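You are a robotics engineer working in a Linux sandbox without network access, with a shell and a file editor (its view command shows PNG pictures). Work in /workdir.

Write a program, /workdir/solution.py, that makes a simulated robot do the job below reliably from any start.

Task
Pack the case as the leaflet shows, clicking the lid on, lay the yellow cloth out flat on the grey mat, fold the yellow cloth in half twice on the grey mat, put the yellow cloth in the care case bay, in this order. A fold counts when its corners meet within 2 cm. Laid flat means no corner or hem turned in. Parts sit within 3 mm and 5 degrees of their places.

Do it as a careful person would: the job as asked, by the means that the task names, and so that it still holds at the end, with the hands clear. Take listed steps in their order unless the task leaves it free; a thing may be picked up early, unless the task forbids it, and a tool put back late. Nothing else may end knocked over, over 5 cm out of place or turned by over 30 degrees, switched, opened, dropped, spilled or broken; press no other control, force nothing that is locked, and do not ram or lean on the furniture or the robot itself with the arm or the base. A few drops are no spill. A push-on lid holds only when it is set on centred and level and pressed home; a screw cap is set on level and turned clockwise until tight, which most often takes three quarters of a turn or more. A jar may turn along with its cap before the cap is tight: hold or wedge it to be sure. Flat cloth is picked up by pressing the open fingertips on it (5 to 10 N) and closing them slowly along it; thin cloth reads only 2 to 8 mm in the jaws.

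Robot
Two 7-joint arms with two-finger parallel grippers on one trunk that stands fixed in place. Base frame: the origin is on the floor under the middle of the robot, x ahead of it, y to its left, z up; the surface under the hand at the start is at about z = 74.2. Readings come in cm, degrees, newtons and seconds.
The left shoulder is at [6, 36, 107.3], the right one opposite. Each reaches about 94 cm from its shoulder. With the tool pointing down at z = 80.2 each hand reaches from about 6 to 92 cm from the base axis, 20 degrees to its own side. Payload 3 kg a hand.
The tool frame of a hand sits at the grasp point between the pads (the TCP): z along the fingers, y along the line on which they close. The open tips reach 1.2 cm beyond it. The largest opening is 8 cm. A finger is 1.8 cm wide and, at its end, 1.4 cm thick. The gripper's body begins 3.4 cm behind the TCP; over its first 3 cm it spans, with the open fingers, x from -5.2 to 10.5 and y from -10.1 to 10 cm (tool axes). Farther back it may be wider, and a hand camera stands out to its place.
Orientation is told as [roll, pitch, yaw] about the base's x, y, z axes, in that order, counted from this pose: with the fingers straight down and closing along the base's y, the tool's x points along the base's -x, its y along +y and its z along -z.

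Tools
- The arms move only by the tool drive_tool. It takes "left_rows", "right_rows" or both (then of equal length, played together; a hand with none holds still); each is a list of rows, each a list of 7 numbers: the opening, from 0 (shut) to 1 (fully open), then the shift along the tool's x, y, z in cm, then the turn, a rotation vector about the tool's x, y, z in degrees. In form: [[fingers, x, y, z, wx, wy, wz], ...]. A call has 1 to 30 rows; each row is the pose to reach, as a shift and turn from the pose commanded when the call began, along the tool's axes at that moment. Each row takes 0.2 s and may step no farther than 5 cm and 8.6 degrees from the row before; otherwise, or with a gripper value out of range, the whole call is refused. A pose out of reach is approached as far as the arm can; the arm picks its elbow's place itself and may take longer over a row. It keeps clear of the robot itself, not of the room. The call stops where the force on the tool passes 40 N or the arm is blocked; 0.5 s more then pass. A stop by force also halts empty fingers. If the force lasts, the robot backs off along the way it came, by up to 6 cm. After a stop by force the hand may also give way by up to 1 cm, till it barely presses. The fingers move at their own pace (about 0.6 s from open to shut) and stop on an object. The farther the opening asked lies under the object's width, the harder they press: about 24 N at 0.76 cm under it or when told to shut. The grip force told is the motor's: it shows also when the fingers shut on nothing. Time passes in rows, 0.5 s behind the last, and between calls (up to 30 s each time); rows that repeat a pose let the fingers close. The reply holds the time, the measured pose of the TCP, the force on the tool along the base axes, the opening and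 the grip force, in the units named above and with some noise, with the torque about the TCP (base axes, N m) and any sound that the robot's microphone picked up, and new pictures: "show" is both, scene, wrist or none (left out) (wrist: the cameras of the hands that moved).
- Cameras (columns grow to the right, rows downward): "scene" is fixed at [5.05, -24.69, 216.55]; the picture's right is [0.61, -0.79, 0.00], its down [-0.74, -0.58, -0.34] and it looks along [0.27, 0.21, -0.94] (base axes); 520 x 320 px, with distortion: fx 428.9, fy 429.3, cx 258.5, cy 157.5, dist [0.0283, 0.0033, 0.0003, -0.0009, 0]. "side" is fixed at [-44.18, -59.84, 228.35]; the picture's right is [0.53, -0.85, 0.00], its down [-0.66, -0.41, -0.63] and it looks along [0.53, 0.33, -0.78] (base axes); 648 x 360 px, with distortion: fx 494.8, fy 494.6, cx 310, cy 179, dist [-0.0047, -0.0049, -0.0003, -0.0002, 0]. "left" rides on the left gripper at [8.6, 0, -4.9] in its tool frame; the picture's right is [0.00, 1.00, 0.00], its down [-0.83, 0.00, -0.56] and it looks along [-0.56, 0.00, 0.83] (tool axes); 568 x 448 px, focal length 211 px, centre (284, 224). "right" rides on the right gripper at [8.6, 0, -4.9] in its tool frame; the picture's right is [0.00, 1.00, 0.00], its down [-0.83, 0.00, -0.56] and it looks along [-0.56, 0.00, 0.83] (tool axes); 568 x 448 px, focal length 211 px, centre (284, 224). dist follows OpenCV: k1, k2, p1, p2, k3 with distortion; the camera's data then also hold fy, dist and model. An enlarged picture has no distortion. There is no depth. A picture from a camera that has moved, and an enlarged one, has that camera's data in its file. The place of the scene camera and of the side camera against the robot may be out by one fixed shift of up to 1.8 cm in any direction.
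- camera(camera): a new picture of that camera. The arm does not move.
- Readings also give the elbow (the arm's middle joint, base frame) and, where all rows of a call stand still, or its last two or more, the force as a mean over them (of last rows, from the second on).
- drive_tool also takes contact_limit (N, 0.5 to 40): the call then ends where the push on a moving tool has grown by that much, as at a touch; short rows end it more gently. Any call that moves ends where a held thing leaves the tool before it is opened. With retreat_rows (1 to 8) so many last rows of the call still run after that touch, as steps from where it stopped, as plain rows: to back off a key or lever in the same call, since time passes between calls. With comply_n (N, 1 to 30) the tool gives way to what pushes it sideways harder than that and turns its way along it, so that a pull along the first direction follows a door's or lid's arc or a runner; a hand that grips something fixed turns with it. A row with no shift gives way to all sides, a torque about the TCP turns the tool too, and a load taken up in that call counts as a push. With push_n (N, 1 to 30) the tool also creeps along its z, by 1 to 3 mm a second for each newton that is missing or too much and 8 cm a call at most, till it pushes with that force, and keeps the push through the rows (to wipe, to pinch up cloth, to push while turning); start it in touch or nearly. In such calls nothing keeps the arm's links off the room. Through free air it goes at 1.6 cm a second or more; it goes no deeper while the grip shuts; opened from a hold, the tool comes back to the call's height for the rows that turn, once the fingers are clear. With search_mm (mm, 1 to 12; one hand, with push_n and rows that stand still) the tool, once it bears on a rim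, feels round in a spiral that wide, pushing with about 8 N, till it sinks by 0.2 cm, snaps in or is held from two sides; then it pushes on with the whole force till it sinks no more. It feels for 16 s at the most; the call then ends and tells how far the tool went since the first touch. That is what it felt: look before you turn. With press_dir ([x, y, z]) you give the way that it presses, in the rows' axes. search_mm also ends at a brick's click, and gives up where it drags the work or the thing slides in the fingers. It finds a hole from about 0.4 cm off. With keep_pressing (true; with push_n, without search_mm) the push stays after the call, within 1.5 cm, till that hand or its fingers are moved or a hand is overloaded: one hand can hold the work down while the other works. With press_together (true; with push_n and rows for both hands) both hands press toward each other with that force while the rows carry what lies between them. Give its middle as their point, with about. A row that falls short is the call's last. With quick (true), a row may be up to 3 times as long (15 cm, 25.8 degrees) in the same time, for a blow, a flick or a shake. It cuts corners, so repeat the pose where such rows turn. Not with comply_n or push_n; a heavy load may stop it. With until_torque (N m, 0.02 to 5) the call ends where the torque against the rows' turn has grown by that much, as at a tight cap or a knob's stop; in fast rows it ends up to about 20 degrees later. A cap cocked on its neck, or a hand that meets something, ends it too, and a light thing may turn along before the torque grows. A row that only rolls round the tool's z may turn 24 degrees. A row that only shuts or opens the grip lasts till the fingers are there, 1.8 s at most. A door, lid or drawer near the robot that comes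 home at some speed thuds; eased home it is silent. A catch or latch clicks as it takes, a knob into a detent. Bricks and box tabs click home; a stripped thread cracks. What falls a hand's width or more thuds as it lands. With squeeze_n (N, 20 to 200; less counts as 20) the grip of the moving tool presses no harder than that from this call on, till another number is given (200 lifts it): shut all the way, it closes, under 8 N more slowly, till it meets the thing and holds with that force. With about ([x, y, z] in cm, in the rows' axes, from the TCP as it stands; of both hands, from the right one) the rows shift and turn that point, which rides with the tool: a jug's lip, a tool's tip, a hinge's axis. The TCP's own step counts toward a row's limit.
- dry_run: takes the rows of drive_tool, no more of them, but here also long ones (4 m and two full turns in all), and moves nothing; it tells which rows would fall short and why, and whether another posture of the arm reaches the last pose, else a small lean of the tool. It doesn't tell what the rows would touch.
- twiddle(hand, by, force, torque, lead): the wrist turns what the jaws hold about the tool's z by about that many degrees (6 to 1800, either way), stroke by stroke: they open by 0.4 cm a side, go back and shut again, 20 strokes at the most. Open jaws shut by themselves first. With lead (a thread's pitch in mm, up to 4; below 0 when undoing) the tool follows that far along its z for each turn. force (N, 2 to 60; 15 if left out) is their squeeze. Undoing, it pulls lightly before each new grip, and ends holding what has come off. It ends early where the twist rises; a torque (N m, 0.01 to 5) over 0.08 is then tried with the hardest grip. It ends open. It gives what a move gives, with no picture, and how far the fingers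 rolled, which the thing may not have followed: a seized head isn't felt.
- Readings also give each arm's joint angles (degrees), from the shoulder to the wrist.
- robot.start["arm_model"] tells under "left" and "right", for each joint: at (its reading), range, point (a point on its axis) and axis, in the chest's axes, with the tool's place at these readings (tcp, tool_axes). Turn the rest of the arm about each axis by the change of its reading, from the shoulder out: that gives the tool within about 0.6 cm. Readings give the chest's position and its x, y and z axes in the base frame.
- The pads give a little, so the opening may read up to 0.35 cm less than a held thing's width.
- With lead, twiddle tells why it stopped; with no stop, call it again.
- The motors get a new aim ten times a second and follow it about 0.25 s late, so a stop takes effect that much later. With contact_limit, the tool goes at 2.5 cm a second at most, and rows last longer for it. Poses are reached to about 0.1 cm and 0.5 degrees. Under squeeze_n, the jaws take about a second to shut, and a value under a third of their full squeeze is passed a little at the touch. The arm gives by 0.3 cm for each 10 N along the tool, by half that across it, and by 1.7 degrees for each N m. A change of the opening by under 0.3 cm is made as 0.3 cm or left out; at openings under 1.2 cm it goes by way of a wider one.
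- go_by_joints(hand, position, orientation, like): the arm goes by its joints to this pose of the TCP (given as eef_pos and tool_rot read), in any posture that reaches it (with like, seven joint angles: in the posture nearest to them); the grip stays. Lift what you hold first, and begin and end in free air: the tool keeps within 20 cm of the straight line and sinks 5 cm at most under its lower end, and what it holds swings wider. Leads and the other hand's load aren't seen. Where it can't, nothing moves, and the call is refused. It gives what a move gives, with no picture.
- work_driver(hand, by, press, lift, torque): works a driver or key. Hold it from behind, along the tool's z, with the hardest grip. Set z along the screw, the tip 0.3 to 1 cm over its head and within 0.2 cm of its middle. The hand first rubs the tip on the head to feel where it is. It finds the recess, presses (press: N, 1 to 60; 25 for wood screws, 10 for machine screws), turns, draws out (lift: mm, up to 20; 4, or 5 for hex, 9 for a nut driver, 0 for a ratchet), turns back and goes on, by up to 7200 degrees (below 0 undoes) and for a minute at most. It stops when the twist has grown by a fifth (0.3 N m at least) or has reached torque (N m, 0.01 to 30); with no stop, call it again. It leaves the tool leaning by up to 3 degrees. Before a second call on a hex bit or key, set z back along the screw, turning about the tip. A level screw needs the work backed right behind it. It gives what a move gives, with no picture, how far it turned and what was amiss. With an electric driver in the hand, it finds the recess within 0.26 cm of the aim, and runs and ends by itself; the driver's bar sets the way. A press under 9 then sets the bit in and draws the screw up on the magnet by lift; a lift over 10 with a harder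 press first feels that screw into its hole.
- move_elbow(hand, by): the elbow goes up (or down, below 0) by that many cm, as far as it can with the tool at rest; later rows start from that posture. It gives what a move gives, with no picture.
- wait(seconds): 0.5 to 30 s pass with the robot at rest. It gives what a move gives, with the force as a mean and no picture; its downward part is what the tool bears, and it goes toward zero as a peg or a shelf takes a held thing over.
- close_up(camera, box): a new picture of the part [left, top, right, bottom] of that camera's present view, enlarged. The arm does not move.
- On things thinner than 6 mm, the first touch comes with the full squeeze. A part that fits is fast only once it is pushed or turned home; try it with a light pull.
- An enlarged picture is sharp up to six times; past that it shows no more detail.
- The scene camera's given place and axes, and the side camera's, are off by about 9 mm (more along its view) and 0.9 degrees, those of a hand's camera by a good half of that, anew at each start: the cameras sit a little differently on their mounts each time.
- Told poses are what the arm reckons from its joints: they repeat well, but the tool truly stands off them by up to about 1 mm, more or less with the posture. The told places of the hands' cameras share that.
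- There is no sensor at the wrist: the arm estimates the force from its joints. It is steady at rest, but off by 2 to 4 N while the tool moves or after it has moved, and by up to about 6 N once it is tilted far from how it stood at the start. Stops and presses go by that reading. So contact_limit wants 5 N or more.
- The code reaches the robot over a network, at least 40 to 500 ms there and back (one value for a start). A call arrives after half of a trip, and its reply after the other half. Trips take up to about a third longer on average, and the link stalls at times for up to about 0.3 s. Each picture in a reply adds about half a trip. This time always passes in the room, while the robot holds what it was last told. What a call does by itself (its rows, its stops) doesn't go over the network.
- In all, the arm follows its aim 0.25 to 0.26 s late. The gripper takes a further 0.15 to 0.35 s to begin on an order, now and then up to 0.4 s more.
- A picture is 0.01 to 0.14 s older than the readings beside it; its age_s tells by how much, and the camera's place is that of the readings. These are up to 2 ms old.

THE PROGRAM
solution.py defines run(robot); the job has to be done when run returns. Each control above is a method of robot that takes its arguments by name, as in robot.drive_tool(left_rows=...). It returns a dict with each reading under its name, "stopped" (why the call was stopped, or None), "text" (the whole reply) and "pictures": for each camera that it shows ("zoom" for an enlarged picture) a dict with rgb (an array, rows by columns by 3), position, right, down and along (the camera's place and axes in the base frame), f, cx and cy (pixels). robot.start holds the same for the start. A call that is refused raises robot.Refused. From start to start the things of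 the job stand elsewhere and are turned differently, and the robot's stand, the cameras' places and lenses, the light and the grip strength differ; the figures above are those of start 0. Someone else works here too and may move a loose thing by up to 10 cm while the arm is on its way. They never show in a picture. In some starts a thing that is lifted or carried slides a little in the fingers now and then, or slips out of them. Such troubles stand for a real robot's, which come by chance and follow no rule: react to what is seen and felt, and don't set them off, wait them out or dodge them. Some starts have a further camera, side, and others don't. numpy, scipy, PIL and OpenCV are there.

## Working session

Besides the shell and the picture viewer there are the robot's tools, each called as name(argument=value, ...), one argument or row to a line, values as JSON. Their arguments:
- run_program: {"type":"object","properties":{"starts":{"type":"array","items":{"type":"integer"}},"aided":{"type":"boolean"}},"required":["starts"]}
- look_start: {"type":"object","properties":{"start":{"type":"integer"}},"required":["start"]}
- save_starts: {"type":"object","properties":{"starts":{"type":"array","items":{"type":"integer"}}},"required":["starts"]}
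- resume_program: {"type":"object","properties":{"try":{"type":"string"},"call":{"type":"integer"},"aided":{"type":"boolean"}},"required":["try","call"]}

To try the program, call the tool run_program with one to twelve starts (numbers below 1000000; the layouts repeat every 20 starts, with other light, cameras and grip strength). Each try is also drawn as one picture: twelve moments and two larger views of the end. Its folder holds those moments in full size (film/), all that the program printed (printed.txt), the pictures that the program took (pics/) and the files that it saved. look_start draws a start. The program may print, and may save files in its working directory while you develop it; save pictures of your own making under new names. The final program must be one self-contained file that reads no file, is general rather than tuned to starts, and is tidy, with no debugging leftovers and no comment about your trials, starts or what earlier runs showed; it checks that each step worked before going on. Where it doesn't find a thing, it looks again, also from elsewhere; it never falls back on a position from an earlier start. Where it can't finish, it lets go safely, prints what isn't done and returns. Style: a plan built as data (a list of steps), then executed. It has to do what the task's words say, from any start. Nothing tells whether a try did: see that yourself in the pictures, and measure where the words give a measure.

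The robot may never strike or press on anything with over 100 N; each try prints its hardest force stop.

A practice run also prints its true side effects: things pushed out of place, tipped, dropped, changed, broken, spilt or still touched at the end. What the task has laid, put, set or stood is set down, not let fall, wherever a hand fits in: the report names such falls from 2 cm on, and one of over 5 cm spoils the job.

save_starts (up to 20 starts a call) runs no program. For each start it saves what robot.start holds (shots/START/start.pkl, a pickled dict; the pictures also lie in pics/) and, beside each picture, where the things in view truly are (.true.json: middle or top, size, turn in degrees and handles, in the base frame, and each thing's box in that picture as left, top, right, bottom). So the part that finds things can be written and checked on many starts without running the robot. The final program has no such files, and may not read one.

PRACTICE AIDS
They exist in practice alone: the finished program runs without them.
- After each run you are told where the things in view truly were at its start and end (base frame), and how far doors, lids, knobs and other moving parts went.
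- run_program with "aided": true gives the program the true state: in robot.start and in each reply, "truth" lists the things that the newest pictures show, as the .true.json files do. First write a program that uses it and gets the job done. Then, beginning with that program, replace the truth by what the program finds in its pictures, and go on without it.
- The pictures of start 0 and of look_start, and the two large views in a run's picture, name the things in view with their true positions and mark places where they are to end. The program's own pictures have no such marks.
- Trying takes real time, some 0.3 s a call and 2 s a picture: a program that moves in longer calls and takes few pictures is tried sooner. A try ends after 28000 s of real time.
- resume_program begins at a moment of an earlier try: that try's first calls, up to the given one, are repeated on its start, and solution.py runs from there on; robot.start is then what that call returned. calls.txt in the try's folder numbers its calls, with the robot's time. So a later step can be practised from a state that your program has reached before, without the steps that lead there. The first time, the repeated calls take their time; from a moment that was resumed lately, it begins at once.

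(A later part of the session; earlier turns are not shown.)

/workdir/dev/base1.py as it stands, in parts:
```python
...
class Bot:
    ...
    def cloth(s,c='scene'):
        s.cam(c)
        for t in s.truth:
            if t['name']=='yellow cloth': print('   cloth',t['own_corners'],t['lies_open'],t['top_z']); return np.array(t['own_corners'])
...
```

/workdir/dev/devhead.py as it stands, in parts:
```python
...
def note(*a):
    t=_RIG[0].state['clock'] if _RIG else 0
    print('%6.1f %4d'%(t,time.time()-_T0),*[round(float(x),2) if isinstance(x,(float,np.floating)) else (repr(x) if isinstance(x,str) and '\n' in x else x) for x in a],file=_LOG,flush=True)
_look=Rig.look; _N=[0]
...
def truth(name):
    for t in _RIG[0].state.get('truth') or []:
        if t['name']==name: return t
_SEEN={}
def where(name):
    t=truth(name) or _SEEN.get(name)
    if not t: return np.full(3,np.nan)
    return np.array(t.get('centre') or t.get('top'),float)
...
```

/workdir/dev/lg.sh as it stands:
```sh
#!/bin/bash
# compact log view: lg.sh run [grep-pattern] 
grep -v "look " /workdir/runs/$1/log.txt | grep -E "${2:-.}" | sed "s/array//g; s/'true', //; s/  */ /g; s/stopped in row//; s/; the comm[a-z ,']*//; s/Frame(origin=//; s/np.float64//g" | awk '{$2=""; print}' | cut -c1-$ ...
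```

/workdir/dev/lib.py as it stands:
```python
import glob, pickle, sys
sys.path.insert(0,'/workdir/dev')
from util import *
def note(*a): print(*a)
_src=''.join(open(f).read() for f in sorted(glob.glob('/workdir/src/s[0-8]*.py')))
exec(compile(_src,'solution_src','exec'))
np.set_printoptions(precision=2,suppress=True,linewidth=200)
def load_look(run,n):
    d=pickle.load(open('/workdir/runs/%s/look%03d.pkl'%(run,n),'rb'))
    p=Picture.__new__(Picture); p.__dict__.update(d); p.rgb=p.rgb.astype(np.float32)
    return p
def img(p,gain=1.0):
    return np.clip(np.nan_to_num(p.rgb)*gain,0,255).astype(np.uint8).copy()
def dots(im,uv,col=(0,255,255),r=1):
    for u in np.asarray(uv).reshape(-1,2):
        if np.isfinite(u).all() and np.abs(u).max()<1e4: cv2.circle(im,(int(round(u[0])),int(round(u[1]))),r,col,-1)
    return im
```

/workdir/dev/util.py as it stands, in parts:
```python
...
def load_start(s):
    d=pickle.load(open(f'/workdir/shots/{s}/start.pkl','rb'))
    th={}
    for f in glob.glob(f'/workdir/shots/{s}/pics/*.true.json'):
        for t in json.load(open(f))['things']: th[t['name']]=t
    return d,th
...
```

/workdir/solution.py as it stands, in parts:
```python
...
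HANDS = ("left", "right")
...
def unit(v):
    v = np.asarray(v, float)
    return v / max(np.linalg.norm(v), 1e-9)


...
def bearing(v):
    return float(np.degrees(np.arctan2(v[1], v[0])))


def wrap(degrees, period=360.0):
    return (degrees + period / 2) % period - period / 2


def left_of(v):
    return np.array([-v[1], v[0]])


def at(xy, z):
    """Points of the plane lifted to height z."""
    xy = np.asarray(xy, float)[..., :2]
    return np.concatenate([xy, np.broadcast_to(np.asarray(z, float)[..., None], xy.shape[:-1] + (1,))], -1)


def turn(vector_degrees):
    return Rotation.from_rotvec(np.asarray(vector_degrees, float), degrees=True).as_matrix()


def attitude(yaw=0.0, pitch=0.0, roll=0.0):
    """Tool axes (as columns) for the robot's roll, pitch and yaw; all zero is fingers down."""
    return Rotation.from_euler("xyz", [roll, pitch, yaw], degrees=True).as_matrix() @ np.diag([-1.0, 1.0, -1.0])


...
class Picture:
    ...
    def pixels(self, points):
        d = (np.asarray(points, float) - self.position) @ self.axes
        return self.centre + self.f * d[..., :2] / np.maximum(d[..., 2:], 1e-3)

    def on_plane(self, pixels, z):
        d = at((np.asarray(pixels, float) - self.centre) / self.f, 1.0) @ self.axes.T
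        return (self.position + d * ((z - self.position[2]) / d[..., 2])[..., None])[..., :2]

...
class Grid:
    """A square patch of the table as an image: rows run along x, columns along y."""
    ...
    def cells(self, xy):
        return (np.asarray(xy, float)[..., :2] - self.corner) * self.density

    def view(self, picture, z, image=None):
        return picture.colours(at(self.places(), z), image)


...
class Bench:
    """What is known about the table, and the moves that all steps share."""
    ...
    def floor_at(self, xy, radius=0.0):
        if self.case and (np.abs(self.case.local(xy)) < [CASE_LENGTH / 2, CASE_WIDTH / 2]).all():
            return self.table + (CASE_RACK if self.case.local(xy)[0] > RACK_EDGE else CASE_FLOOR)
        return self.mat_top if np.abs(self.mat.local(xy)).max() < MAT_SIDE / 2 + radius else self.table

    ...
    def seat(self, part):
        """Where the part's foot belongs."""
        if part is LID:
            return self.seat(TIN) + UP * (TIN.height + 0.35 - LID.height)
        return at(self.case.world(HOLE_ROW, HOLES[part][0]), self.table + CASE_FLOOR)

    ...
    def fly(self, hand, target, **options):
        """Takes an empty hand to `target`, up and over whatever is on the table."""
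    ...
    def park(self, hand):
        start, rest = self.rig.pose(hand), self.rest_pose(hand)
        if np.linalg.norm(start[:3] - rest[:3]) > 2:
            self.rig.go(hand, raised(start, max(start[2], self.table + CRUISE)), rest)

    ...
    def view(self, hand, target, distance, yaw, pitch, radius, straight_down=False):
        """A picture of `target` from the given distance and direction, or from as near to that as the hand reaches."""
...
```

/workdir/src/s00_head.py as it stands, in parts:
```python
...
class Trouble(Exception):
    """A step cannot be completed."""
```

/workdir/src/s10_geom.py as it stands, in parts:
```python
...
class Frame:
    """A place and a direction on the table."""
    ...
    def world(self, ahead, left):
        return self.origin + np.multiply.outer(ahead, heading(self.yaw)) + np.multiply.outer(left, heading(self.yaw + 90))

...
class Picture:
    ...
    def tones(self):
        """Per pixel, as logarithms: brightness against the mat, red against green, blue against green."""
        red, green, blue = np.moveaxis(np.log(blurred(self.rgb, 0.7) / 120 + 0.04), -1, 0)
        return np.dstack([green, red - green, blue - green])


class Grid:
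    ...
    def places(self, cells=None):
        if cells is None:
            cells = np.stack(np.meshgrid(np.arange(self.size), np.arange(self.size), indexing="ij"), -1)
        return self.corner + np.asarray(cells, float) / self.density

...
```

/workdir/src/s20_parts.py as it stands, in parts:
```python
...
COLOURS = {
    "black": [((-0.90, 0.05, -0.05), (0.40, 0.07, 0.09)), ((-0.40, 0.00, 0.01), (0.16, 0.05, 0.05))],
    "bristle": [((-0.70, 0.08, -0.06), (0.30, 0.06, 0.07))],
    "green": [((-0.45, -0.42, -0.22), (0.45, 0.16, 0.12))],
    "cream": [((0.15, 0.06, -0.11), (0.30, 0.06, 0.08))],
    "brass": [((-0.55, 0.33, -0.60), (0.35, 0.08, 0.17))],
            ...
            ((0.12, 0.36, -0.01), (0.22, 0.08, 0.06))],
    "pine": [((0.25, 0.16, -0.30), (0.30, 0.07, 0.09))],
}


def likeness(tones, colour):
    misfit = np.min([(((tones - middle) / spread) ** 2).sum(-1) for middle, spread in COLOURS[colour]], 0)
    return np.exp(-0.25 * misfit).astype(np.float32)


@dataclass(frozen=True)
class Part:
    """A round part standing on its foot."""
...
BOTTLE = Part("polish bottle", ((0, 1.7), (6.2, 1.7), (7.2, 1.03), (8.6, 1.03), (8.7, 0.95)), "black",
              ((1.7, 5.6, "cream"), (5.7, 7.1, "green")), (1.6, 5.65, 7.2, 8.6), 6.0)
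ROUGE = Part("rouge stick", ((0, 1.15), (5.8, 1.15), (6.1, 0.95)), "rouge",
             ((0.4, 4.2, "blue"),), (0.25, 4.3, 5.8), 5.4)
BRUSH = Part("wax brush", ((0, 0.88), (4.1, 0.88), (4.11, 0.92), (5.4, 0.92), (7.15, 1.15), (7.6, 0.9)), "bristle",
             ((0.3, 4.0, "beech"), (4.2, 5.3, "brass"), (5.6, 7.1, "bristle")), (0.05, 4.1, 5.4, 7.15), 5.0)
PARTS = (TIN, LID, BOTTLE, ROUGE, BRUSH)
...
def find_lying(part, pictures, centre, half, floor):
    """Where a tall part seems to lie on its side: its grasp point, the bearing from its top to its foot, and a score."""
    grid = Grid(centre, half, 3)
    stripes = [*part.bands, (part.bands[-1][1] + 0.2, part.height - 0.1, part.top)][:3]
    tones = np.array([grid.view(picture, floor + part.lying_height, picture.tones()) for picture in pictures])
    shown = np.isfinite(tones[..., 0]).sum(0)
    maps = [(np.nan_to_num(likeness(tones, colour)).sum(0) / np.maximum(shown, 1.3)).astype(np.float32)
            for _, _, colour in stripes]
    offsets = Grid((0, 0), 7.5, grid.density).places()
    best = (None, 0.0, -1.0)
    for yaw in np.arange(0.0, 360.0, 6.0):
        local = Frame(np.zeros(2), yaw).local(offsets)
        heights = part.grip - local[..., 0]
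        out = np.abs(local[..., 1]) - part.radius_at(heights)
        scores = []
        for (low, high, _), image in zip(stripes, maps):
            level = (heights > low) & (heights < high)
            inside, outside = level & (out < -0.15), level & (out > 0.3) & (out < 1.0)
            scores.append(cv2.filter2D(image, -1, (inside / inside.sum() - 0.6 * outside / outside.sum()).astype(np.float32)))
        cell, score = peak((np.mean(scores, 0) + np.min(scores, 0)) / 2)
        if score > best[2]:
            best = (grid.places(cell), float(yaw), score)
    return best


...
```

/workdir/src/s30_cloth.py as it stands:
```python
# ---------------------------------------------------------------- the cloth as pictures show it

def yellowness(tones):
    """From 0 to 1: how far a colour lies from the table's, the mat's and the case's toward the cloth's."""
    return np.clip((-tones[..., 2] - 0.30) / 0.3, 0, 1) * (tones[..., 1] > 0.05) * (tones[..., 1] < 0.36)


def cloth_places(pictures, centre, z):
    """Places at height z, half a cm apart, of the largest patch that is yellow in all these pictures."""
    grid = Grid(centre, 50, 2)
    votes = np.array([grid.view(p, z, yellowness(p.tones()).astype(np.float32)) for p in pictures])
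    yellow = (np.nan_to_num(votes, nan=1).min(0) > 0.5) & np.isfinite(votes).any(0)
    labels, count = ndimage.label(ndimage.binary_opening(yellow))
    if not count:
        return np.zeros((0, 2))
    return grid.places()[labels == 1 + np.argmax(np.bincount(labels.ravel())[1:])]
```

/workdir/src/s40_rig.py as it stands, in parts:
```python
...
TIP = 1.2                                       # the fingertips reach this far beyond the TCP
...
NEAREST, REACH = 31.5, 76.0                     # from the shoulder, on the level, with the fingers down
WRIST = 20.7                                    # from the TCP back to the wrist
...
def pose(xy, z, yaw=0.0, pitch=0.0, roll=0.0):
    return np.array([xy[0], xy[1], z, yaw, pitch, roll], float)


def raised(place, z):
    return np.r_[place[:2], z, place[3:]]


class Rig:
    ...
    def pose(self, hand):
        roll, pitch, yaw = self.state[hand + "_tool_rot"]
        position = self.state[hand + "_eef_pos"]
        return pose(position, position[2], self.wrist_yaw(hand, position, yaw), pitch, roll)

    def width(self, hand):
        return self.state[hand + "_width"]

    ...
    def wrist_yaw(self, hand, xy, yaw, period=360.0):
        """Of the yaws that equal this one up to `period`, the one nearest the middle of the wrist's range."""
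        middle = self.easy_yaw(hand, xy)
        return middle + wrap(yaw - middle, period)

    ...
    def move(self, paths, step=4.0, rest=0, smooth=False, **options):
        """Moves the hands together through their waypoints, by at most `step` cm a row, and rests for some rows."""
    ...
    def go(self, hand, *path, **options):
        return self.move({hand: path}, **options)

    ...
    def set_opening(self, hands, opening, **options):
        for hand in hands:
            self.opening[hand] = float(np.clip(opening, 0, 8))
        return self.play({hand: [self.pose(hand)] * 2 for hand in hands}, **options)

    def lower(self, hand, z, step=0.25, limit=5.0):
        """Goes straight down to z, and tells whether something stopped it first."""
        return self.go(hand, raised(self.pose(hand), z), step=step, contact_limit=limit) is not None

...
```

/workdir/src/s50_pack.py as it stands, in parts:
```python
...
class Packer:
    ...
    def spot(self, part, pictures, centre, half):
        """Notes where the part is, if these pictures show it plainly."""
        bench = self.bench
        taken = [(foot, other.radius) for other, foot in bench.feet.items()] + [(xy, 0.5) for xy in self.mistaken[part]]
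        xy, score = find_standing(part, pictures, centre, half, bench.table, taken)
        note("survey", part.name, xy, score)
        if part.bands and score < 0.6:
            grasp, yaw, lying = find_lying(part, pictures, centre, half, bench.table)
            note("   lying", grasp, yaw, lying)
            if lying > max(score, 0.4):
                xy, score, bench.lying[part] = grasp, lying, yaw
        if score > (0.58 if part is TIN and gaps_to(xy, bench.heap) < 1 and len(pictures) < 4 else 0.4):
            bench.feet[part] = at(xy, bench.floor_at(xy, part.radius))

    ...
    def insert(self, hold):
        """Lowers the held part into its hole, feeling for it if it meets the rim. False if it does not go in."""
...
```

```bash
cd /workdir && python3 - <<'E'
import re
p='src/s20_parts.py'; s=open(p).read()
s=s.replace('''    "pine": [((0.25, 0.16, -0.30), (0.30, 0.07, 0.09))],
}
''','''    "pine": [((0.25, 0.16, -0.30), (0.30, 0.07, 0.09))],
}
# The sides of a lying part are lit from above.
LIT_COLOURS = {
    "green": [((-0.25, -0.38, -0.18), (0.35, 0.14, 0.10))],
    "cream": [((0.52, 0.03, -0.06), (0.20, 0.05, 0.07))],
    "brass": [((0.25, 0.15, -0.42), (0.35, 0.08, 0.15))],
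    "beech": [((0.15, 0.21, -0.32), (0.25, 0.05, 0.07))],
    "blue": [((-0.10, -0.35, 0.33), (0.35, 0.15, 0.12))],
}
''')
s=s.replace('''def likeness(tones, colour):
    misfit = np.min([(((tones - middle) / spread) ** 2).sum(-1) for middle, spread in COLOURS[colour]], 0)
''','''def likeness(tones, colour, lit=False):
    shades = (COLOURS | LIT_COLOURS if lit else COLOURS)[colour]
    misfit = np.min([(((tones - middle) / spread) ** 2).sum(-1) for middle, spread in shades], 0)
''')
s=s.replace('''    stripes = [*part.bands, (part.bands[-1][1] + 0.2, part.height - 0.1, part.top)][:3]
''','''    stripes = [*part.bands, (part.bands[-1][1] + 0.2, part.height - 0.1, part.top)][:3]
    if part is BOTTLE:
        stripes.append((0.1, 1.5, "green"))
''')
s=s.replace("np.nan_to_num(likeness(tones, colour)).sum(0)","np.nan_to_num(likeness(tones, colour, lit=True)).sum(0)")
s=s.replace("for yaw in np.arange(0.0, 360.0, 6.0):","for yaw in np.arange(0.0, 360.0, 5.0):")
open(p,'w').write(s)
E
cat > dev/t_ly3.py <<'E'
from lib import *
C=pickle.load(open('/workdir/v/lycases.pkl','rb'))
for run,n,name,c in C:
    part=[q for q in PARTS if q.name==name][0]; p=load_look(run,n)
    xy,yaw,s=find_lying(part,[p],c,12,74.2)
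    mid=Frame(xy,yaw).world(part.grip-part.height/2,0.)
    print(run[9:],n,part.name[:3],round(s,2),int(yaw),mid-c[:2],end=' | ')
print()
# false positives: standing parts, first survey
for run in ('014_start8','014_start9','014_start13','014_start17','013_start5','013_start18','013_start7'):
    P=[load_look(run,n) for n in (12,13)]
    print(run,[round(find_lying(part,P,(50,5),55,74.0)[2],2) for part in (BOTTLE,ROUGE,BRUSH)])
E
cd dev && python3 t_ly3.py
```

```text
8 22 pol 0.43 290 [-0.38  0.61] | 8 23 pol 0.48 290 [-0.06  0.38] | 8 24 pol 0.41 300 [-0.36 -0.2 ] | 8 25 pol 0.48 170 [ 0.13 -0.22] | 8 31 rou 0.69 0 [-0.24 -0.15] | 8 32 rou 0.72 0 [0.14 0.01] | 8 33 rou 0.73 0 [ 0.01 -0.13] | 8 34 rou 0.73 180 [-0.02 -0.3 ] | 8 40 wax 0.47 70 [-0.04  0.06] | 8 41 wax 0.49 70 [0.17 0.02] | 8 43 wax 0.02 290 [1.98 9.29] | 8 44 wax 0.59 70 [0.17 0.48] | 8 47 wax 0.02 155 [ 9.29 11.63] | 8 48 wax 0.52 75 [0.01 0.48] | 8 49 wax 0.57 70 [0.21 0.49] | 9 22 pol 0.51 0 [-0.44  0.23] | 9 23 pol 0.39 355 [0.15 0.17] | 9 24 pol 0.53 0 [ 0.09 -0.03] | 9 25 pol 0.49 175 [0.23 0.05] | 9 30 rou 0.66 75 [0.09 0.09] | 9 31 rou 0.65 70 [0.26 0.07] | 9 32 rou 0.62 65 [0.14 0.02] | 9 33 rou 0.56 180 [0.03 0.37] | 9 38 wax 0.49 315 [-0.06  0.3 ] | 9 39 wax 0.53 320 [0.25 0.09] | 9 42 wax 0.51 315 [0.25 0.09] | 9 43 wax 0.44 315 [0.31 0.18] | 9 46 wax 0.53 315 [ 0.29 -0.1 ] | 9 47 wax 0.48 320 [0.18 0.17] | 13 21 pol 0.51 5 [-0.55  0.09] | 13 22 pol 0.36 350 [0.05 0.45] | 13 23 pol 0.52 5 [-0.16 -0.08] | 13 24 pol 0.42 175 [ 0.24 -0.15] | 13 29 rou 0.69 70 [-0.02  0.01] | 13 30 rou 0.7 70 [0.1  0.02] | 13 31 rou 0.71 70 [ 0.06 -0.03] | 13 32 rou 0.71 180 [-0.01  0.01] | 13 33 rou 0.66 165 [0.02 0.1 ] | 13 34 rou 0.65 180 [ 0.44 -0.12] | 13 35 rou 0.69 170 [ 0.08 -0.06] | 13 36 rou 0.73 180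 [-0.02  0.01] | 13 43 wax 0.55 320 [-0.31  0.3 ] | 13 44 wax 0.62 320 [0.1  0.05] | 13 47 wax 0.56 320 [0.04 0.24] | 13 48 wax 0.5 325 [-0.13  0.37] | 13 51 wax 0.61 320 [ 0.12 -0.02] | 13 52 wax 0.53 315 [-0.09  0.24] | 17 21 pol 0.46 320 [-0.56  0.51] | 17 22 pol 0.48 320 [-0.14  0.07] | 17 25 pol 0.48 320 [-0.11  0.33] | 17 29 pol 0.51 320 [-0.15  0.1 ] | 17 30 pol 0.49 320 [-0.35  0.43] | 
014_start8 [0.13, 0.18, 0.17]
014_start9 [0.12, 0.16, 0.2]
014_start13 [0.13, 0.24, 0.22]
014_start17 [0.12, 0.27, 0.25]
013_start5 [0.11, 0.21, 0.2]
013_start18 [0.11, 0.14, 0.2]
013_start7 [0.14, 0.29, 0.19]
```

```bash
cd /workdir && sed -i 's/if lying > max(score, 0.4):/if lying > max(score, 0.34):/; s/        if score > (0.58 if part is TIN/        if part in bench.lying or score > (0.58 if part is TIN/' src/s50_pack.py && sed -n 62,78p src/s50_pack.py && ls -t v | head -50 | tr '\n' ' '; ls runs | tr '\n' ' '; cat dev/base1.py | head -80
```

```text
                return
        raise Trouble("not found: " + ", ".join(part.name for part in PARTS if part not in bench.feet))

    def spot(self, part, pictures, centre, half):
        """Notes where the part is, if these pictures show it plainly."""
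        bench = self.bench
        taken = [(foot, other.radius) for other, foot in bench.feet.items()] + [(xy, 0.5) for xy in self.mistaken[part]]
        xy, score = find_standing(part, pictures, centre, half, bench.table, taken)
        note("survey", part.name, xy, score)
        if part.bands and score < 0.6:
            grasp, yaw, lying = find_lying(part, pictures, centre, half, bench.table)
            note("   lying", grasp, yaw, lying)
            if lying > max(score, 0.34):
                xy, score, bench.lying[part] = grasp, lying, yaw
        if part in bench.lying or score > (0.58 if part is TIN and gaps_to(xy, bench.heap) < 1 and len(pictures) < 4 else 0.4):
            bench.feet[part] = at(xy, bench.floor_at(xy, part.radius))

lycases.pkl ly.png a.png tin.png held.png b.png m_scene1.png m_scene0.png 002_start0 003_start13 004_start13 005_start0 005_start1 005_start2 005_start7 006_start11 006_start17 006_start18 006_start2 006_start25 006_start3 006_start7 006_start8 007_start18 008_start0 008_start17 008_start18 009_start0 009_start1 009_start17 009_start18 009_start2 009_start3 009_start38 009_start4 009_start5 009_start6 010_start2 011_start2 012_start2 013_start13 013_start15 013_start18 013_start2 013_start5 013_start7 013_start8 013_start9 014_start13 014_start17 014_start8 014_start9 import numpy as np, cv2, pickle, json, time
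from scipy.spatial.transform import Rotation as Rot
R0=np.diag([-1.,1.,-1.])
HANDS=('left','right')
def ori(roll=0,pitch=0,yaw=0):
    return Rot.from_euler('xyz',[roll,pitch,yaw],degrees=True).as_matrix()@R0
class Bot:
    def __init__(s,robot):
        s.r=robot; s.last=robot.start
        s.g={h:(1.0 if s.last[h+'_width']>7.8 else (0.0 if s.last[h+'_grasp_force']>5 else s.last[h+'_width']/8)) for h in HANDS}
    def p(s,h): return np.array(s.last[h+'_eef_pos'],float)
    def R(s,h): return ori(*s.last[h+'_tool_rot'])
    def w(s,h): return s.last[h+'_width']
    def F(s,h): return np.array(s.last[h+'_contact_force'])
    def play(s,tracks,**kw):
        """tracks: hand -> list of (p,R,g)"""
        n=len(next(iter(tracks.values())))
        base={h:(s.p(h),s.R(h)) for h in tracks}
        for i in range(0,n,30):
            a={}
            for h,t in tracks.items():
                p0,Q=base[h]
                a[h+'_rows']=[[float(np.clip(g,0,1)),*map(float,Q.T@(p-p0)),*map(float,Rot.from_matrix(Q.T@R).as_rotvec(degrees=True))] for p,R,g in t[i:i+30]]
                base[h]=t[i:i+30][-1][:2]; s.g[h]=t[i:i+30][-1][2]
            o=s.r.drive_tool(**a,**kw); s.last=o
            if o['stopped']:
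                print('  stopped:',o['stopped'][:70]) if 'as was asked' not in o['stopped'] else 0; break
        return o
    def go(s,way,step=4.0,hold=0,turn=8.0,**kw):
        """way: hand -> list of waypoints (p,R,g), None keeps"""
        cur={h:(s.p(h),s.R(h),s.g[h]) for h in way}; tr={h:[] for h in way}
        for k in range(len(next(iter(way.values())))):
            nxt={h:tuple(c if v is None else (np.array(v,float) if j<2 else v) for j,(c,v) in enumerate(zip(cur[h],way[h][k]))) for h in way}
            w={h:Rot.from_matrix(cur[h][1].T@nxt[h][1]).as_rotvec(degrees=True) for h in way}
            n=max(1,*(int(np.ceil(max(np.linalg.norm(nxt[h][0]-cur[h][0])/step,np.linalg.norm(w[h])/turn))) for h in way))
            for h in way:
                for i in range(1,n+1):
                    t=i/n; tr[h].append((cur[h][0]*(1-t)+nxt[h][0]*t,cur[h][1]@Rot.from_rotvec(w[h]*t,degrees=True).as_matrix(),nxt[h][2]))
            cur=nxt
        for h in way: tr[h]+=[tr[h][-1]]*hold
        return s.play(tr,**kw)
    def move(s,h,p=None,R=None,g=None,**kw): return s.go({h:[(p,R,g)]},**kw)
    def st(s,h,tag=''):
        o=s.last; print(tag,h,'t',o['clock'],o[h+'_eef_pos'],o[h+'_tool_rot'],'F',o[h+'_contact_force'],'w',o[h+'_width'],o[h+'_grasp_force'],[l[:60] for l in o['text'].split('\n') if not l.startswith(('stopped','left_','right_','chest','clock','left joints','right joints'))])
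    def cam(s,c):
        o=s.r.camera(camera=c); s.truth=o.get('truth'); return o['pictures'][c]
    def cloth(s,c='scene'):
        s.cam(c)
        for t in s.truth:
            if t['name']=='yellow cloth': print('   cloth',t['own_corners'],t['lies_open'],t['top_z']); return np.array(t['own_corners'])
    def pinch(s,h,xy,yaw,z=74.0,open_=3.0,n=6,push=7):
        R=ori(0,0,yaw)
        s.move(h,[*xy,z+9],R,open_/8); s.move(h,[*xy,z+2.0],R,step=2)
        s.move(h,[*xy,z+0.8],R,step=0.3,contact_limit=6); s.st(h,'touch')
        rows=[[open_/8*(1-i/n),0,0,0,0,0,0] for i in range(0,n+1)]+[[0,0,0,0,0,0,0]]*2
        s.last=s.r.drive_tool(**{h+'_rows':rows},push_n=push); s.g[h]=0; s.st(h,'pinched')
    def top(s,h,c,tag='',H=42):
        R=ori(0,25,0); cam=np.array([c[0]-3,c[1],74.2+H])
        s.move(h,cam-R@np.array([8.6,0,-4.9]),R)
        p=s.cam(h); d=np.array([c[0],c[1],74.2])-p['position']
        u=p['cx']+p['f']*(d@p['right'])/(d@p['along']); v=p['cy']+p['f']*(d@p['down'])/(d@p['along'])
        k=24*p['f']/H
        z=s.r.close_up(camera=h,box=[int(u-k*1.268),int(v-k),int(u+k*1.268),int(v+k)])
        cl=[t for t in z['truth'] if t['name']=='yellow cloth'][0]
        s.n=getattr(s,'n',0)+1
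        pickle.dump((z['pictures']['zoom'],cl,c,tag),open(f'top{s.n:02d}.pkl','wb'))
        print('   top',s.n,tag,cl['own_corners'],cl['lies_open'],cl['top_z'])
        return np.array(cl['own_corners'])
    def park(s,h,M):
        s.move(h,[s.p(h)[0],s.p(h)[1],max(s.p(h)[2],92)]); s.move(h,[48,M[1]+(36 if h=='left' else -36),100],ori(0,0,0))
    def release(s,h,o=3.0):
        s.move(h,g=o/8,hold=2); s.move(h,s.p(h)+[0,0,8],step=2)
    def tc(s,tag=''):
        for t in s.last['truth']:
            if t['name']=='yellow cloth': print('   ',tag,'t',s.last['clock'],'real',round(time.time()-T0),t['own_corners'],t['lies_open'],t['top_z']); return np.array(t['own_corners'])
    def thing(s,n):
        return [t for t in s.last['truth'] if t['name']==n][0]
T0=time.time()
```

```bash
cd /workdir && python3 - <<'E'
import sys; sys.path.insert(0,'dev')
from util import *
import glob,pickle
np.set_printoptions(precision=1,suppress=True,linewidth=200)
for s in sorted(int(p.split('/')[-1]) for p in glob.glob('shots/*')):
    if s>=20: continue
    d,th=load_start(s)
    m=th['grey mat']; c=th['yellow cloth']
    print(s,m.get('top') or m.get('centre'),np.array(c['own_corners']).tolist(),c['lies_open'],c['top_z'])
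print(c)
E
tail -3 runs/009_start0/calls.txt; ls runs/009_start0 | head -20
```

```text
0 [51.0, -3.5, 74.2] [[55.6, 42.4, 74.1], [55.5, 33.3, 74.1], [69.1, 23.7, 74.1], [48.5, 27.6, 74.1]] 0.3 79.9
1 [56.0, -8.5, 74.2] [[66.8, 38.0, 74.1], [64.7, 29.4, 74.6], [75.9, 17.9, 74.1], [64.2, 23.6, 74.1]] 0.26 78.6
2 [51.0, -8.5, 74.2] [[60.5, 36.4, 74.1], [61.2, 26.9, 74.1], [71.1, 18.2, 74.1], [72.2, 18.9, 74.1]] 0.23 80.2
3 [61.0, 1.5, 74.2] [[72.0, 48.5, 74.5], [69.4, 39.0, 75.8], [81.6, 27.6, 74.1], [68.7, 32.2, 74.1]] 0.22 80.7
4 [51.0, -13.5, 74.2] [[56.4, 30.2, 74.1], [56.2, 20.6, 74.6], [70.2, 15.6, 74.1], [53.8, 10.5, 74.1]] 0.25 80.1
5 [61.0, -3.5, 74.2] [[64.9, 39.4, 74.1], [64.1, 29.2, 74.1], [77.6, 22.0, 74.1], [59.1, 21.9, 74.8]] 0.28 80.0
6 [56.0, 1.5, 74.2] [[59.2, 47.8, 74.4], [59.8, 36.8, 74.3], [73.1, 30.6, 74.1], [53.3, 32.4, 74.1]] 0.29 80.6
7 [51.0, -8.5, 74.2] [[57.9, 35.3, 74.1], [60.0, 25.9, 74.9], [75.4, 21.8, 74.1], [55.6, 17.6, 74.1]] 0.28 81.4
8 [46.0, -13.5, 74.2] [[51.4, 28.2, 74.1], [56.8, 20.8, 74.3], [68.1, 16.8, 74.1], [57.9, 16.8, 81.8]] 0.21 81.8
9 [51.0, -8.5, 74.2] [[56.3, 37.2, 74.6], [55.5, 27.4, 74.9], [69.6, 20.4, 74.1], [68.9, 21.9, 74.1]] 0.23 80.8
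10 [56.0, 1.5, 74.2] [[58.3, 49.4, 74.1], [58.8, 41.5, 74.7], [74.4, 35.2, 74.1], [56.8, 31.3, 74.1]] 0.26 80.3
11 [46.0, -18.5, 74.2] [[48.3, 30.5, 74.1], [48.0, 20.4, 75.5], [61.7, 16.5, 74.1], [43.1, 12.5, 74.1]] 0.27 81.4
12 [56.0, -18.5, 74.2] [[64.8, 30.5, 74.8], [64.4, 19.1, 75.4], [78.5, 9.2, 74.1], [60.7, 16.9, 74.1]] 0.3 80.3
13 [51.0, -8.5, 74.2] [[57.1, 35.4, 74.1], [58.5, 25.4, 74.1], [68.5, 18.0, 74.1], [52.2, 15.5, 74.2]] 0.31 80.1
14 [61.0, -3.5, 74.2] [[71.7, 40.2, 74.3], [69.9, 31.4, 74.7], [82.1, 23.0, 74.1], [63.7, 22.4, 74.1]] 0.28 81.2
15 [56.0, -8.5, 74.2] [[61.8, 32.6, 74.1], [62.6, 23.9, 74.3], [77.3, 18.8, 74.1], [76.2, 19.6, 74.5]] 0.22 79.9
16 [61.0, -3.5, 74.2] [[64.1, 42.8, 74.1], [64.6, 33.4, 74.3], [76.2, 25.8, 74.1], [63.0, 25.7, 74.1]] 0.23 78.8
17 [61.0, -18.5, 74.2] [[66.4, 30.3, 74.1], [64.6, 21.2, 74.1], [78.0, 12.3, 74.1], [56.1, 14.7, 74.1]] 0.33 79.4
18 [66.0, -3.5, 74.2] [[70.0, 39.7, 74.1], [68.3, 30.1, 74.1], [84.3, 23.8, 74.1], [66.4, 21.4, 74.1]] 0.28 79.9
19 [56.0, -8.5, 74.2] [[58.6, 40.9, 74.1], [57.5, 32.2, 75.6], [70.5, 25.3, 74.1], [60.8, 24.8, 77.7]] 0.19 80.7
{'name': 'yellow cloth', 'centre': [62.0, 30.1, 76.3], 'corners': [[58.6, 40.9, 74.1], [66.1, 17.9, 75.0], [70.5, 25.3, 74.1], [62.6, 40.1, 77.3]], 'top_z': 80.7, 'own_corners': [[58.6, 40.9, 74.1], [57.5, 32.2, 75.6], [70.5, 25.3, 74.1], [60.8, 24.8, 77.7]], 'lies_open': 0.19, 'box': [249, 175, 377, 234]}
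149 280.4 s drive_tool
150 280.6 s close_up
151 283.1 s drive_tool
bench.pkl
calls.txt
film
film.png
log.txt
look001.pkl
look002.pkl
look003.pkl
look004.pkl
look005.pkl
look006.pkl
look007.pkl
look008.pkl
look009.pkl
look010.pkl
look011.pkl
look012.pkl
look013.pkl
look014.pkl
look015.pkl
```

```bash
cd /workdir && cat > dev/chead.py <<'E'
import glob
def restore(robot):
    """dev: a Bench as it was after packing, for resumed runs"""
    bench=Bench(robot); rig=bench.rig
    t=robot.camera(camera='scene')['truth']; T={x['name']:x for x in t}
    key=np.array(T['yellow cloth']['centre'][:2]); m=np.array((T['grey mat'].get('top') or T['grey mat']['centre'])[:2])
    best=None
    for f in glob.glob('/workdir/runs/0*/bench.pkl'):
        d=pickle.load(open(f,'rb')); run=f.split('/')[-2]
        if TRY and run!=TRY: continue
        e=np.linalg.norm(d['mat']['origin']-m)
        if best is None or e<best[0]: best=(e,d,run)
    d=best[1]; bench.table=d['table']; bench.mat=Frame(**d['mat']); bench.case=Frame(**d['case']); rig.mount=d['mount']; rig.grey=d['grey']
    bench.packed=list(PARTS); bench.feet={p:bench.seat(p) for p in PARTS}
    for h in HANDS: rig.opening[h]=0. if rig.state[h+'_grasp_force']>5 else rig.width(h)
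    note('restored',best[2],bench.mat); return bench
def cloth_truth(tag=None):
    t=truth('yellow cloth') or _SEEN.get('yellow cloth')
    if not t: return np.full((4,3),np.nan)
    if tag: note(tag,np.array(t['own_corners']).tolist(),'open',t['lies_open'],'top',t['top_z'])
    return np.array(t['own_corners'])
_SHOTS=[]
def _flush():
    n=len(_SHOTS); cols=4; S=320; M=np.zeros((-(-n//cols)*S,cols*S,3),np.uint8)
    for k,(im,tag) in enumerate(_SHOTS):
        im=cv2.resize(im,(S,S),interpolation=cv2.INTER_AREA); cv2.putText(im,'%d %s'%(k,tag),(3,14),0,0.5,(0,255,255),1); M[k//cols*S:k//cols*S+S,k%cols*S:k%cols*S+S]=im
    cv2.imwrite('shots.png',M[:,:,::-1])
def show_top(picture,centre,tag,half=21,z=74.3,marks=()):
    g=Grid(centre,half,320/2/half); im=np.ascontiguousarray(np.clip(np.nan_to_num(g.view(picture,z)),0,255).astype(np.uint8)[::-1,::-1])
    def px(xy): return tuple(int(round(v)) for v in (g.size-1-g.cells(xy))[::-1])
    for k,c in enumerate(cloth_truth()):
        if np.isfinite(c).all():
            u=px(picture.on_plane(picture.pixels(c),z)); cv2.circle(im,u,3,(255,0,0),1); cv2.putText(im,str(k),(u[0]+4,u[1]),0,0.4,(255,0,0),1)
    for m in marks: cv2.drawMarker(im,px(m),(0,0,255),cv2.MARKER_CROSS,8,1)
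    _SHOTS.append((im,tag)); _flush()
def snap(tag,target=None,r=20,cam='scene'):
    """dev: enlarged view of a fixed camera"""
    rig=_RIG[0]; robot=rig.robot
    if cam not in _CAM: _CAM[cam]=robot.camera(camera=cam)['pictures'][cam]
    p=_CAM[cam]; target=np.array(target if target is not None else (truth('yellow cloth') or _SEEN['yellow cloth'])['centre'],float)
    d=target-np.array(p['position']); z=d@p['along']; u=np.array([p['cx']+p['f']*(d@p['right'])/z,p['cy']+p['f']*(d@p['down'])/z]); k=r*p['f']/z
    H,W=p['rgb'].shape[:2]; u=np.clip(u,k,np.array([W,H])-k)
    o=robot.close_up(camera=cam,box=[int(u[0]-k),int(u[1]-k),int(u[0]+k),int(u[1]+k)])
    _SHOTS.append((np.ascontiguousarray(o['pictures']['zoom']['rgb']),tag)); _flush()
_CAM={}
def hand_snap(hand,tag,target=None,r=None):
    rig=_RIG[0]
    if target is None: im=rig.robot.camera(camera=hand)['pictures'][hand]['rgb']; im=im[:,60:-60]
    else:
        im=np.clip(np.nan_to_num(_look(rig,hand,target,r).rgb),0,255).astype(np.uint8); w=(im.shape[1]-im.shape[0])//2; im=im[:,w:im.shape[1]-w] if w>0 else im
    _SHOTS.append((np.ascontiguousarray(im),tag)); _flush()
TRY=None
E
cat > src/s60_cloth_hands.py <<'E'
# ---------------------------------------------------------------- the job: handling cloth

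CLOTH_SIDE = 25.0


class Draper:
    """Pinches, lifts and lays the cloth."""

    def __init__(self, bench):
        self.bench, self.rig = bench, bench.rig

    def place(self, hand, xy, z, yaw):
        """The pose at this point with the fingers as upright as the arm's reach allows."""
        outward = np.asarray(xy[:2]) - self.rig.shoulder[hand]
        distance = np.linalg.norm(outward)
        lean = np.degrees(np.arcsin(np.clip((np.clip(distance, NEAREST, REACH) - distance) / WRIST, -0.8, 0.8)))
        axes = turn(lean * at(left_of(unit(outward)), 0.0)) @ attitude(yaw)
        roll, pitch, turned = Rotation.from_matrix(axes @ attitude()).as_euler("xyz", degrees=True)
        return pose(xy, z, yaw + wrap(turned - yaw), pitch, roll)

    def overview(self, hand, centre, half=24.0, height=40.0):
        yaw = bearing(centre[:2] - self.rig.shoulder[hand])
        target = at(centre, self.bench.table)
        return self.bench.view(hand, target, height, yaw, 22, half, straight_down=True)

    def pinch(self, hand, xy, yaw, opening=3.0, push=7, top=3.0):
        """Presses the open fingertips on the cloth and closes them along it. True if cloth is between them."""
        bench, rig = self.bench, self.rig
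        floor = bench.floor_at(xy)
        touch = self.place(hand, xy, floor + TIP, yaw)
        rig.opening[hand] = opening
        bench.fly(hand, raised(touch, touch[2] + top))
        rig.lower(hand, touch[2] - 0.5, step=0.3, limit=6.0)
        openings = [*np.linspace(opening, 0, 2 + int(2 * opening)), 0, 0]
        touched = rig.pose(hand)[2]
        rig.close_along(hand, openings, push)
        note("pinch", hand, xy, yaw, "touch", touched - floor - TIP, "end", rig.pose(hand)[2] - floor - TIP, "w", rig.width(hand))
        return rig.width(hand) > 0.08

    def release(self, hands, opening=3.0):
        rig = self.rig
        rig.set_opening(hands, opening)
        rig.move({hand: [raised(rig.pose(hand), rig.pose(hand)[2] + 8)] for hand in hands}, step=2.0)


E
python3 - <<'E'
p='/workdir/src/s40_rig.py'; s=open(p).read()
s=s.replace('''    def lower(self, hand, z''','''    def close_along(self, hand, openings, push):
        """Takes the fingers through these openings, one per row, while they press on what is under them."""
        self.opening[hand] = openings[-1]
        self.state = self.robot.drive_tool(**{hand + "_rows": [[float(o) / 8] + [0.0] * 6 for o in openings]}, push_n=push)

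    def lower(self, hand, z''')
open(p,'w').write(s)
E
cat > dev/mk.sh <<'E'
#!/bin/bash
# development build: sources + logging + an experiment's run()
cd /workdir; cat src/s[0-8]*.py dev/devhead.py dev/chead.py $1 > solution.py; python3 -m py_compile solution.py; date
E
cat > dev/c1.py <<'E'
TRY='009_start0'
def run(robot):
    bench=restore(robot); rig=bench.rig; dr=Draper(bench); M=bench.mat.origin; T=bench.table
    c=M+[9,33]; p=dr.overview('left',c); C=cloth_truth('start'); show_top(p,c,'heap')
    A=C[2,:2]; d=unit(where('yellow cloth')[:2]-A)
    yaw=rig.wrist_yaw('left',A,bearing(d),180)
    dr.pinch('left',A+1.8*d,yaw)
    h=rig.pose('left')
    start=pose(M+[0,-8],T+37,-90)
    rig.go('left',raised(h,T+37),start,step=3,smooth=True,rest=3); cloth_truth('hung'); note(rig.width('left'))
    bench.fly('right',pose(M+[-5,-32],T+22,90,-35),rest=1) ; hand_snap('right','hung',at(M+[0,-8],T+20),22)
    bench.park('right')
    rig.go('left',pose(M+[0,-8],T+33,-90),pose(M+[0,20],T+4,-90),pose(M+[0,26],T+2.5,-90),step=3,smooth=True,rest=2); cloth_truth('laid')
    p=bench.view('right',at(M+[0,6],T),36,90,22,24,True); show_top(p,M+[0,8],'cone')
    snap('cone')
E
dev/mk.sh dev/c1.py
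```

```text
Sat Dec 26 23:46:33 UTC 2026
```

resume_program(
  try="009_start0",
  call=151,
  aided=true,
)

```text
start 0: the program ran to its end; ended at 328 s after 17 calls; force stops 0; side effects: none; picture: runs/015_start0/film.png
truly, at the start (base frame, cm): polish bottle middle [37.8, 37.2, 78.4], turned -79.0 degrees; wax tin middle [44.9, 41.0, 75.8], turned 169.0 degrees; rouge stick middle [46.4, 23.5, 77.0], turned -100.0 degrees; wax brush middle [54.3, 19.7, 77.8], turned 28.0 degrees; red lid middle [35.2, 18.0, 74.6], turned -126.0 degrees; yellow cloth middle [58.6, 31.5, 75.8], its own corners [[55.6, 42.4, 74.1], [55.5, 33.3, 74.1], [69.1, 23.7, 74.1], [48.5, 27.6, 74.1]], 30% lying open; grey mat top [51.0, -3.5, 74.2], turned -90.0 degrees; care case bay top [44.1, -36.0, 74.6], turned -90.0 degrees; pine care case middle [48.0, -36.0, 75.7], turned -90.0 degrees; leaflet middle [79.4, -28.9, 87.3], turned -107.0 degrees
truly, at the end (base frame, cm): polish bottle middle [58.0, -27.4, 78.9], turned -80.0 degrees; wax tin middle [58.1, -33.9, 76.4], turned -42.0 degrees; rouge stick middle [58.0, -40.1, 77.6], turned -100.0 degrees; wax brush middle [58.0, -44.9, 78.4], turned -22.0 degrees; red lid middle [58.1, -33.9, 77.9], turned -126.0 degrees; yellow cloth middle [58.7, 31.5, 75.8], its own corners [[55.6, 42.4, 74.1], [55.5, 33.3, 74.1], [70.1, 24.9, 74.1], [48.5, 27.6, 74.1]], 32% lying open; grey mat top [51.0, -3.5, 74.2], turned -90.0 degrees; care case bay top [44.1, -36.0, 74.6], turned -90.0 degrees
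```

```bash
cd /workdir; dev/lg.sh 015_start0 . 250
```

```text
283.1  restored 009_start0 ([50.92, -3.45]), yaw=0.0)
287.1  start [[55.6, 42.4, 74.1], [55.5, 33.3, 74.1], [69.1, 23.7, 74.1], [48.5, 27.6, 74.1]] open 0.3 top 79.9
297.1  pinch left [67.66 24.77] -36.61 touch 0.16 end 0.15 w 0.0
304.9  hung [[55.6, 42.4, 74.1], [55.5, 33.3, 74.1], [70.1, 24.9, 74.1], [48.5, 27.6, 74.1]] open 0.32 top 79.9
304.9  0.0
317.7  laid [[55.6, 42.4, 74.1], [55.5, 33.3, 74.1], [70.1, 24.9, 74.1], [48.5, 27.6, 74.1]] open 0.32 top 79.9
```

View /workdir/runs/015_start0/shots.png

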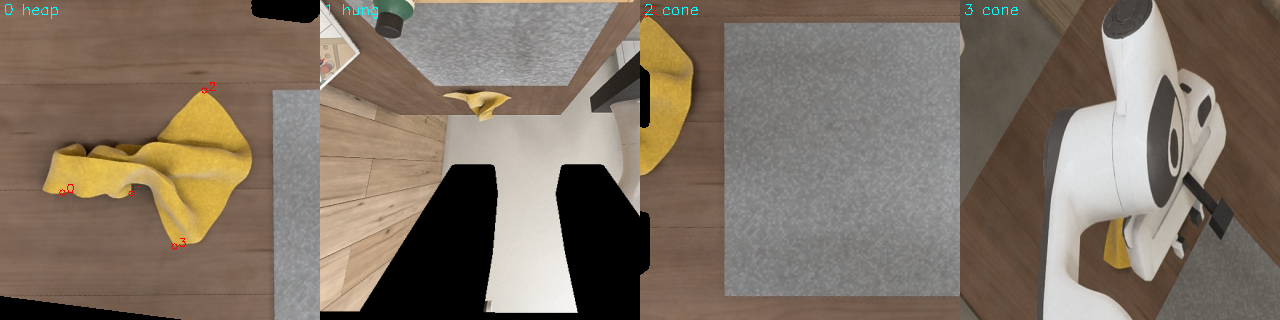

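```bash
cd /workdir && cat >> src/s30_cloth.py <<'E'
@dataclass
class Tip:
    """A point of the cloth's outline: the way into the cloth, the angle there, and how crooked its two sides are."""
    xy: np.ndarray
    inward: np.ndarray
    angle: float
    crooked: float


class Outline:
    """The cloth's outline at height z, as places 0.2 cm apart, counterclockwise."""
    STEP = 0.2

    def __init__(self, picture, centre, z, half=30.0):
        self.grid = Grid(centre, half, 10)
        yellow = self.grid.view(picture, z, yellowness(picture.tones()).astype(np.float32))
        labels, count = ndimage.label(ndimage.binary_opening(np.nan_to_num(yellow) > 0.5, iterations=2))
        if not count:
            raise Trouble("the cloth is not in the picture")
        self.mask = ndimage.binary_fill_holes(labels == 1 + np.argmax(np.bincount(labels.ravel())[1:]))
        self.area = self.mask.sum() / self.grid.density ** 2
        self.centre = self.grid.places(ndimage.center_of_mass(self.mask))
        unseen = np.isnan(yellow)
        unseen[[0, -1]] = unseen[:, [0, -1]] = True
        self.whole = not (ndimage.binary_dilation(self.mask, iterations=4) & unseen).any()
        contour = max(cv2.findContours(self.mask.astype(np.uint8), cv2.RETR_EXTERNAL, cv2.CHAIN_APPROX_NONE)[0], key=len)
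        points = ndimage.gaussian_filter1d(self.grid.places(contour[:, 0, ::-1]), 1.5, axis=0, mode="wrap")
        if np.sum(points[:, 0] * np.roll(points[:, 1], -1) - points[:, 1] * np.roll(points[:, 0], -1)) < 0:
            points = points[::-1]
        run = np.r_[0, np.cumsum(np.linalg.norm(points - np.roll(points, -1, 0), axis=1))]
        marks = np.arange(0, run[-1], self.STEP)
        self.points = np.stack([np.interp(marks, run[:-1], column, period=run[-1]) for column in points.T], 1)

    def stretch(self, index, start, end):
        """The outline from `start` to `end` cm beyond this point."""
        return self.points[(index + np.arange(round(start / self.STEP), round(end / self.STEP) + 1)) % len(self.points)]

    def tips(self, side=4.0):
        """The points where the outline turns sharply."""
        reach = round(2.0 / self.STEP)
        before, after = self.points - np.roll(self.points, reach, 0), np.roll(self.points, -reach, 0) - self.points
        turning = np.degrees(np.arctan2(before[:, 0] * after[:, 1] - before[:, 1] * after[:, 0], (before * after).sum(1)))
        tips = []
        for index in np.flatnonzero((turning > 35) & (turning == ndimage.maximum_filter1d(turning, 2 * reach + 1, mode="wrap"))):
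            sides = [self.stretch(index, -side, -0.8)[::-1], self.stretch(index, 0.8, side)]
            ways = [unit(np.polyfit(np.arange(len(points)), points, 1)[0]) for points in sides]
            crooked = max(np.ptp(points @ left_of(way)) for points, way in zip(sides, ways))
            tips.append(Tip(self.points[index], unit(sum(ways)), wrap(bearing(ways[0]) - bearing(ways[1]) - 180) + 180, crooked))
        return tips


E
cat >> dev/chead.py <<'E'
def survey_cloth(dr,hand,centre,tag,half=21,picture=None):
    p=picture or dr.overview(hand,np.asarray(centre,float)[:2]); o=Outline(p,centre,dr.bench.table+0.3); tips=o.tips()
    C=cloth_truth(tag); note('   area',o.area,o.whole)
    for t in tips: note('   tip',t.xy,round(bearing(t.inward)),'angle',round(t.angle),t.crooked,'true',int(np.argmin(np.linalg.norm(C[:,:2]-t.xy,axis=1))),np.linalg.norm(C[:,:2]-t.xy,axis=1).min())
    show_top(p,o.centre,tag,half,marks=[t.xy for t in tips]); return o,tips,C
def near_tip(tips,xy): return min(tips,key=lambda t:np.linalg.norm(t.xy-xy[:2]))
def pinch_tip(dr,hand,t,inset=1.8,prefer=None,**k):
    yaw=dr.rig.wrist_yaw(hand,t.xy,bearing(t.inward),180) if prefer is None else prefer+wrap(bearing(t.inward)-prefer,180)
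    return dr.pinch(hand,t.xy+inset*t.inward,yaw,**k)
E
cat > dev/c1.py <<'E'
TRY='009_start0'
def run(robot):
    bench=restore(robot); rig=bench.rig; dr=Draper(bench); M=bench.mat.origin; T=bench.table
    o,tips,C=survey_cloth(dr,'left',M+[9,33],'heap')
    if not pinch_tip(dr,'left',near_tip(tips,C[2])): return
    h=rig.pose('left')
    start=pose(M+[0,-8],T+37,-90)
    rig.go('left',raised(h,T+37),start,step=3,smooth=True,rest=3); cloth_truth('hung'); note(rig.width('left'))
    bench.fly('right',pose(M+[-5,-36],T+22,80,-35),rest=1) ; hand_snap('right','hung',at(M+[0,-8],T+20),22)
    bench.park('right')
    rig.go('left',pose(M+[0,-8],T+33,-90),pose(M+[0,20],T+4,-90),pose(M+[0,26],T+2.5,-90),step=3,smooth=True,rest=2); cloth_truth('laid')
    p=bench.view('right',at(M+[0,6],T),36,90,22,24,True); survey_cloth(dr,'right',M+[0,8],'cone',picture=p)
E
dev/mk.sh dev/c1.py
```

```text
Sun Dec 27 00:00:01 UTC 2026
```

resume_program(
  try="009_start0",
  call=151,
  aided=true,
)

```text
start 0: the program crashed; ended at 326 s after 15 calls; force stops 0; side effects: care cloth is still touched; picture: runs/016_start0/film.png
truly, at the start (base frame, cm): polish bottle middle [37.8, 37.2, 78.4], turned -79.0 degrees; wax tin middle [44.9, 41.0, 75.8], turned 169.0 degrees; rouge stick middle [46.4, 23.5, 77.0], turned -100.0 degrees; wax brush middle [54.3, 19.7, 77.8], turned 28.0 degrees; red lid middle [35.2, 18.0, 74.6], turned -126.0 degrees; yellow cloth middle [58.6, 31.5, 75.8], its own corners [[55.6, 42.4, 74.1], [55.5, 33.3, 74.1], [69.1, 23.7, 74.1], [48.5, 27.6, 74.1]], 30% lying open; grey mat top [51.0, -3.5, 74.2], turned -90.0 degrees; care case bay top [44.1, -36.0, 74.6], turned -90.0 degrees; pine care case middle [48.0, -36.0,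 75.7], turned -90.0 degrees; leaflet middle [79.4, -28.9, 87.3], turned -107.0 degrees
truly, at the end (base frame, cm): polish bottle middle [58.0, -27.4, 78.9], turned -80.0 degrees; rouge stick middle [58.0, -40.1, 77.6], turned -100.0 degrees; wax brush middle [58.0, -44.9, 78.4], turned -22.0 degrees; red lid middle [58.1, -33.9, 77.9], turned -126.0 degrees; yellow cloth middle [37.0, 56.4, 86.9], its own corners [[39.4, 59.5, 68.5], [36.9, 52.7, 79.9], [42.2, 56.1, 106.3], [38.5, 52.9, 79.9]], 13% lying open; grey mat top [51.0, -3.5, 74.2], turned -90.0 degrees; care case bay top [44.1, -36.0, 74.6], turned -90.0 degrees
Traceback (most recent call last):
  File "solution.py", line 1523, in run
    p=bench.view('right',at(M+[0,6],T),36,90,22,24,True); survey_cloth(dr,'right',M+[0,8],'cone',picture=p)
                                                          ~~~~~~~~~~~~^^^^^^^^^^^^^^^^^^^^^^^^^^^^^^^^^^^^^
  File "solution.py", line 1504, in survey_cloth
    p=picture or dr.overview(hand,np.asarray(centre,float)[:2]); o=Outline(p,centre,dr.bench.table+0.3); tips=o.tips()
                                                                   ~~~~~~~^^^^^^^^^^^^^^^^^^^^^^^^^^^^^
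  File "solution.py", line 580, in __init__
    raise Trouble("the cloth is not in the picture")
<run_path>.Trouble: the cloth is not in the picture
```

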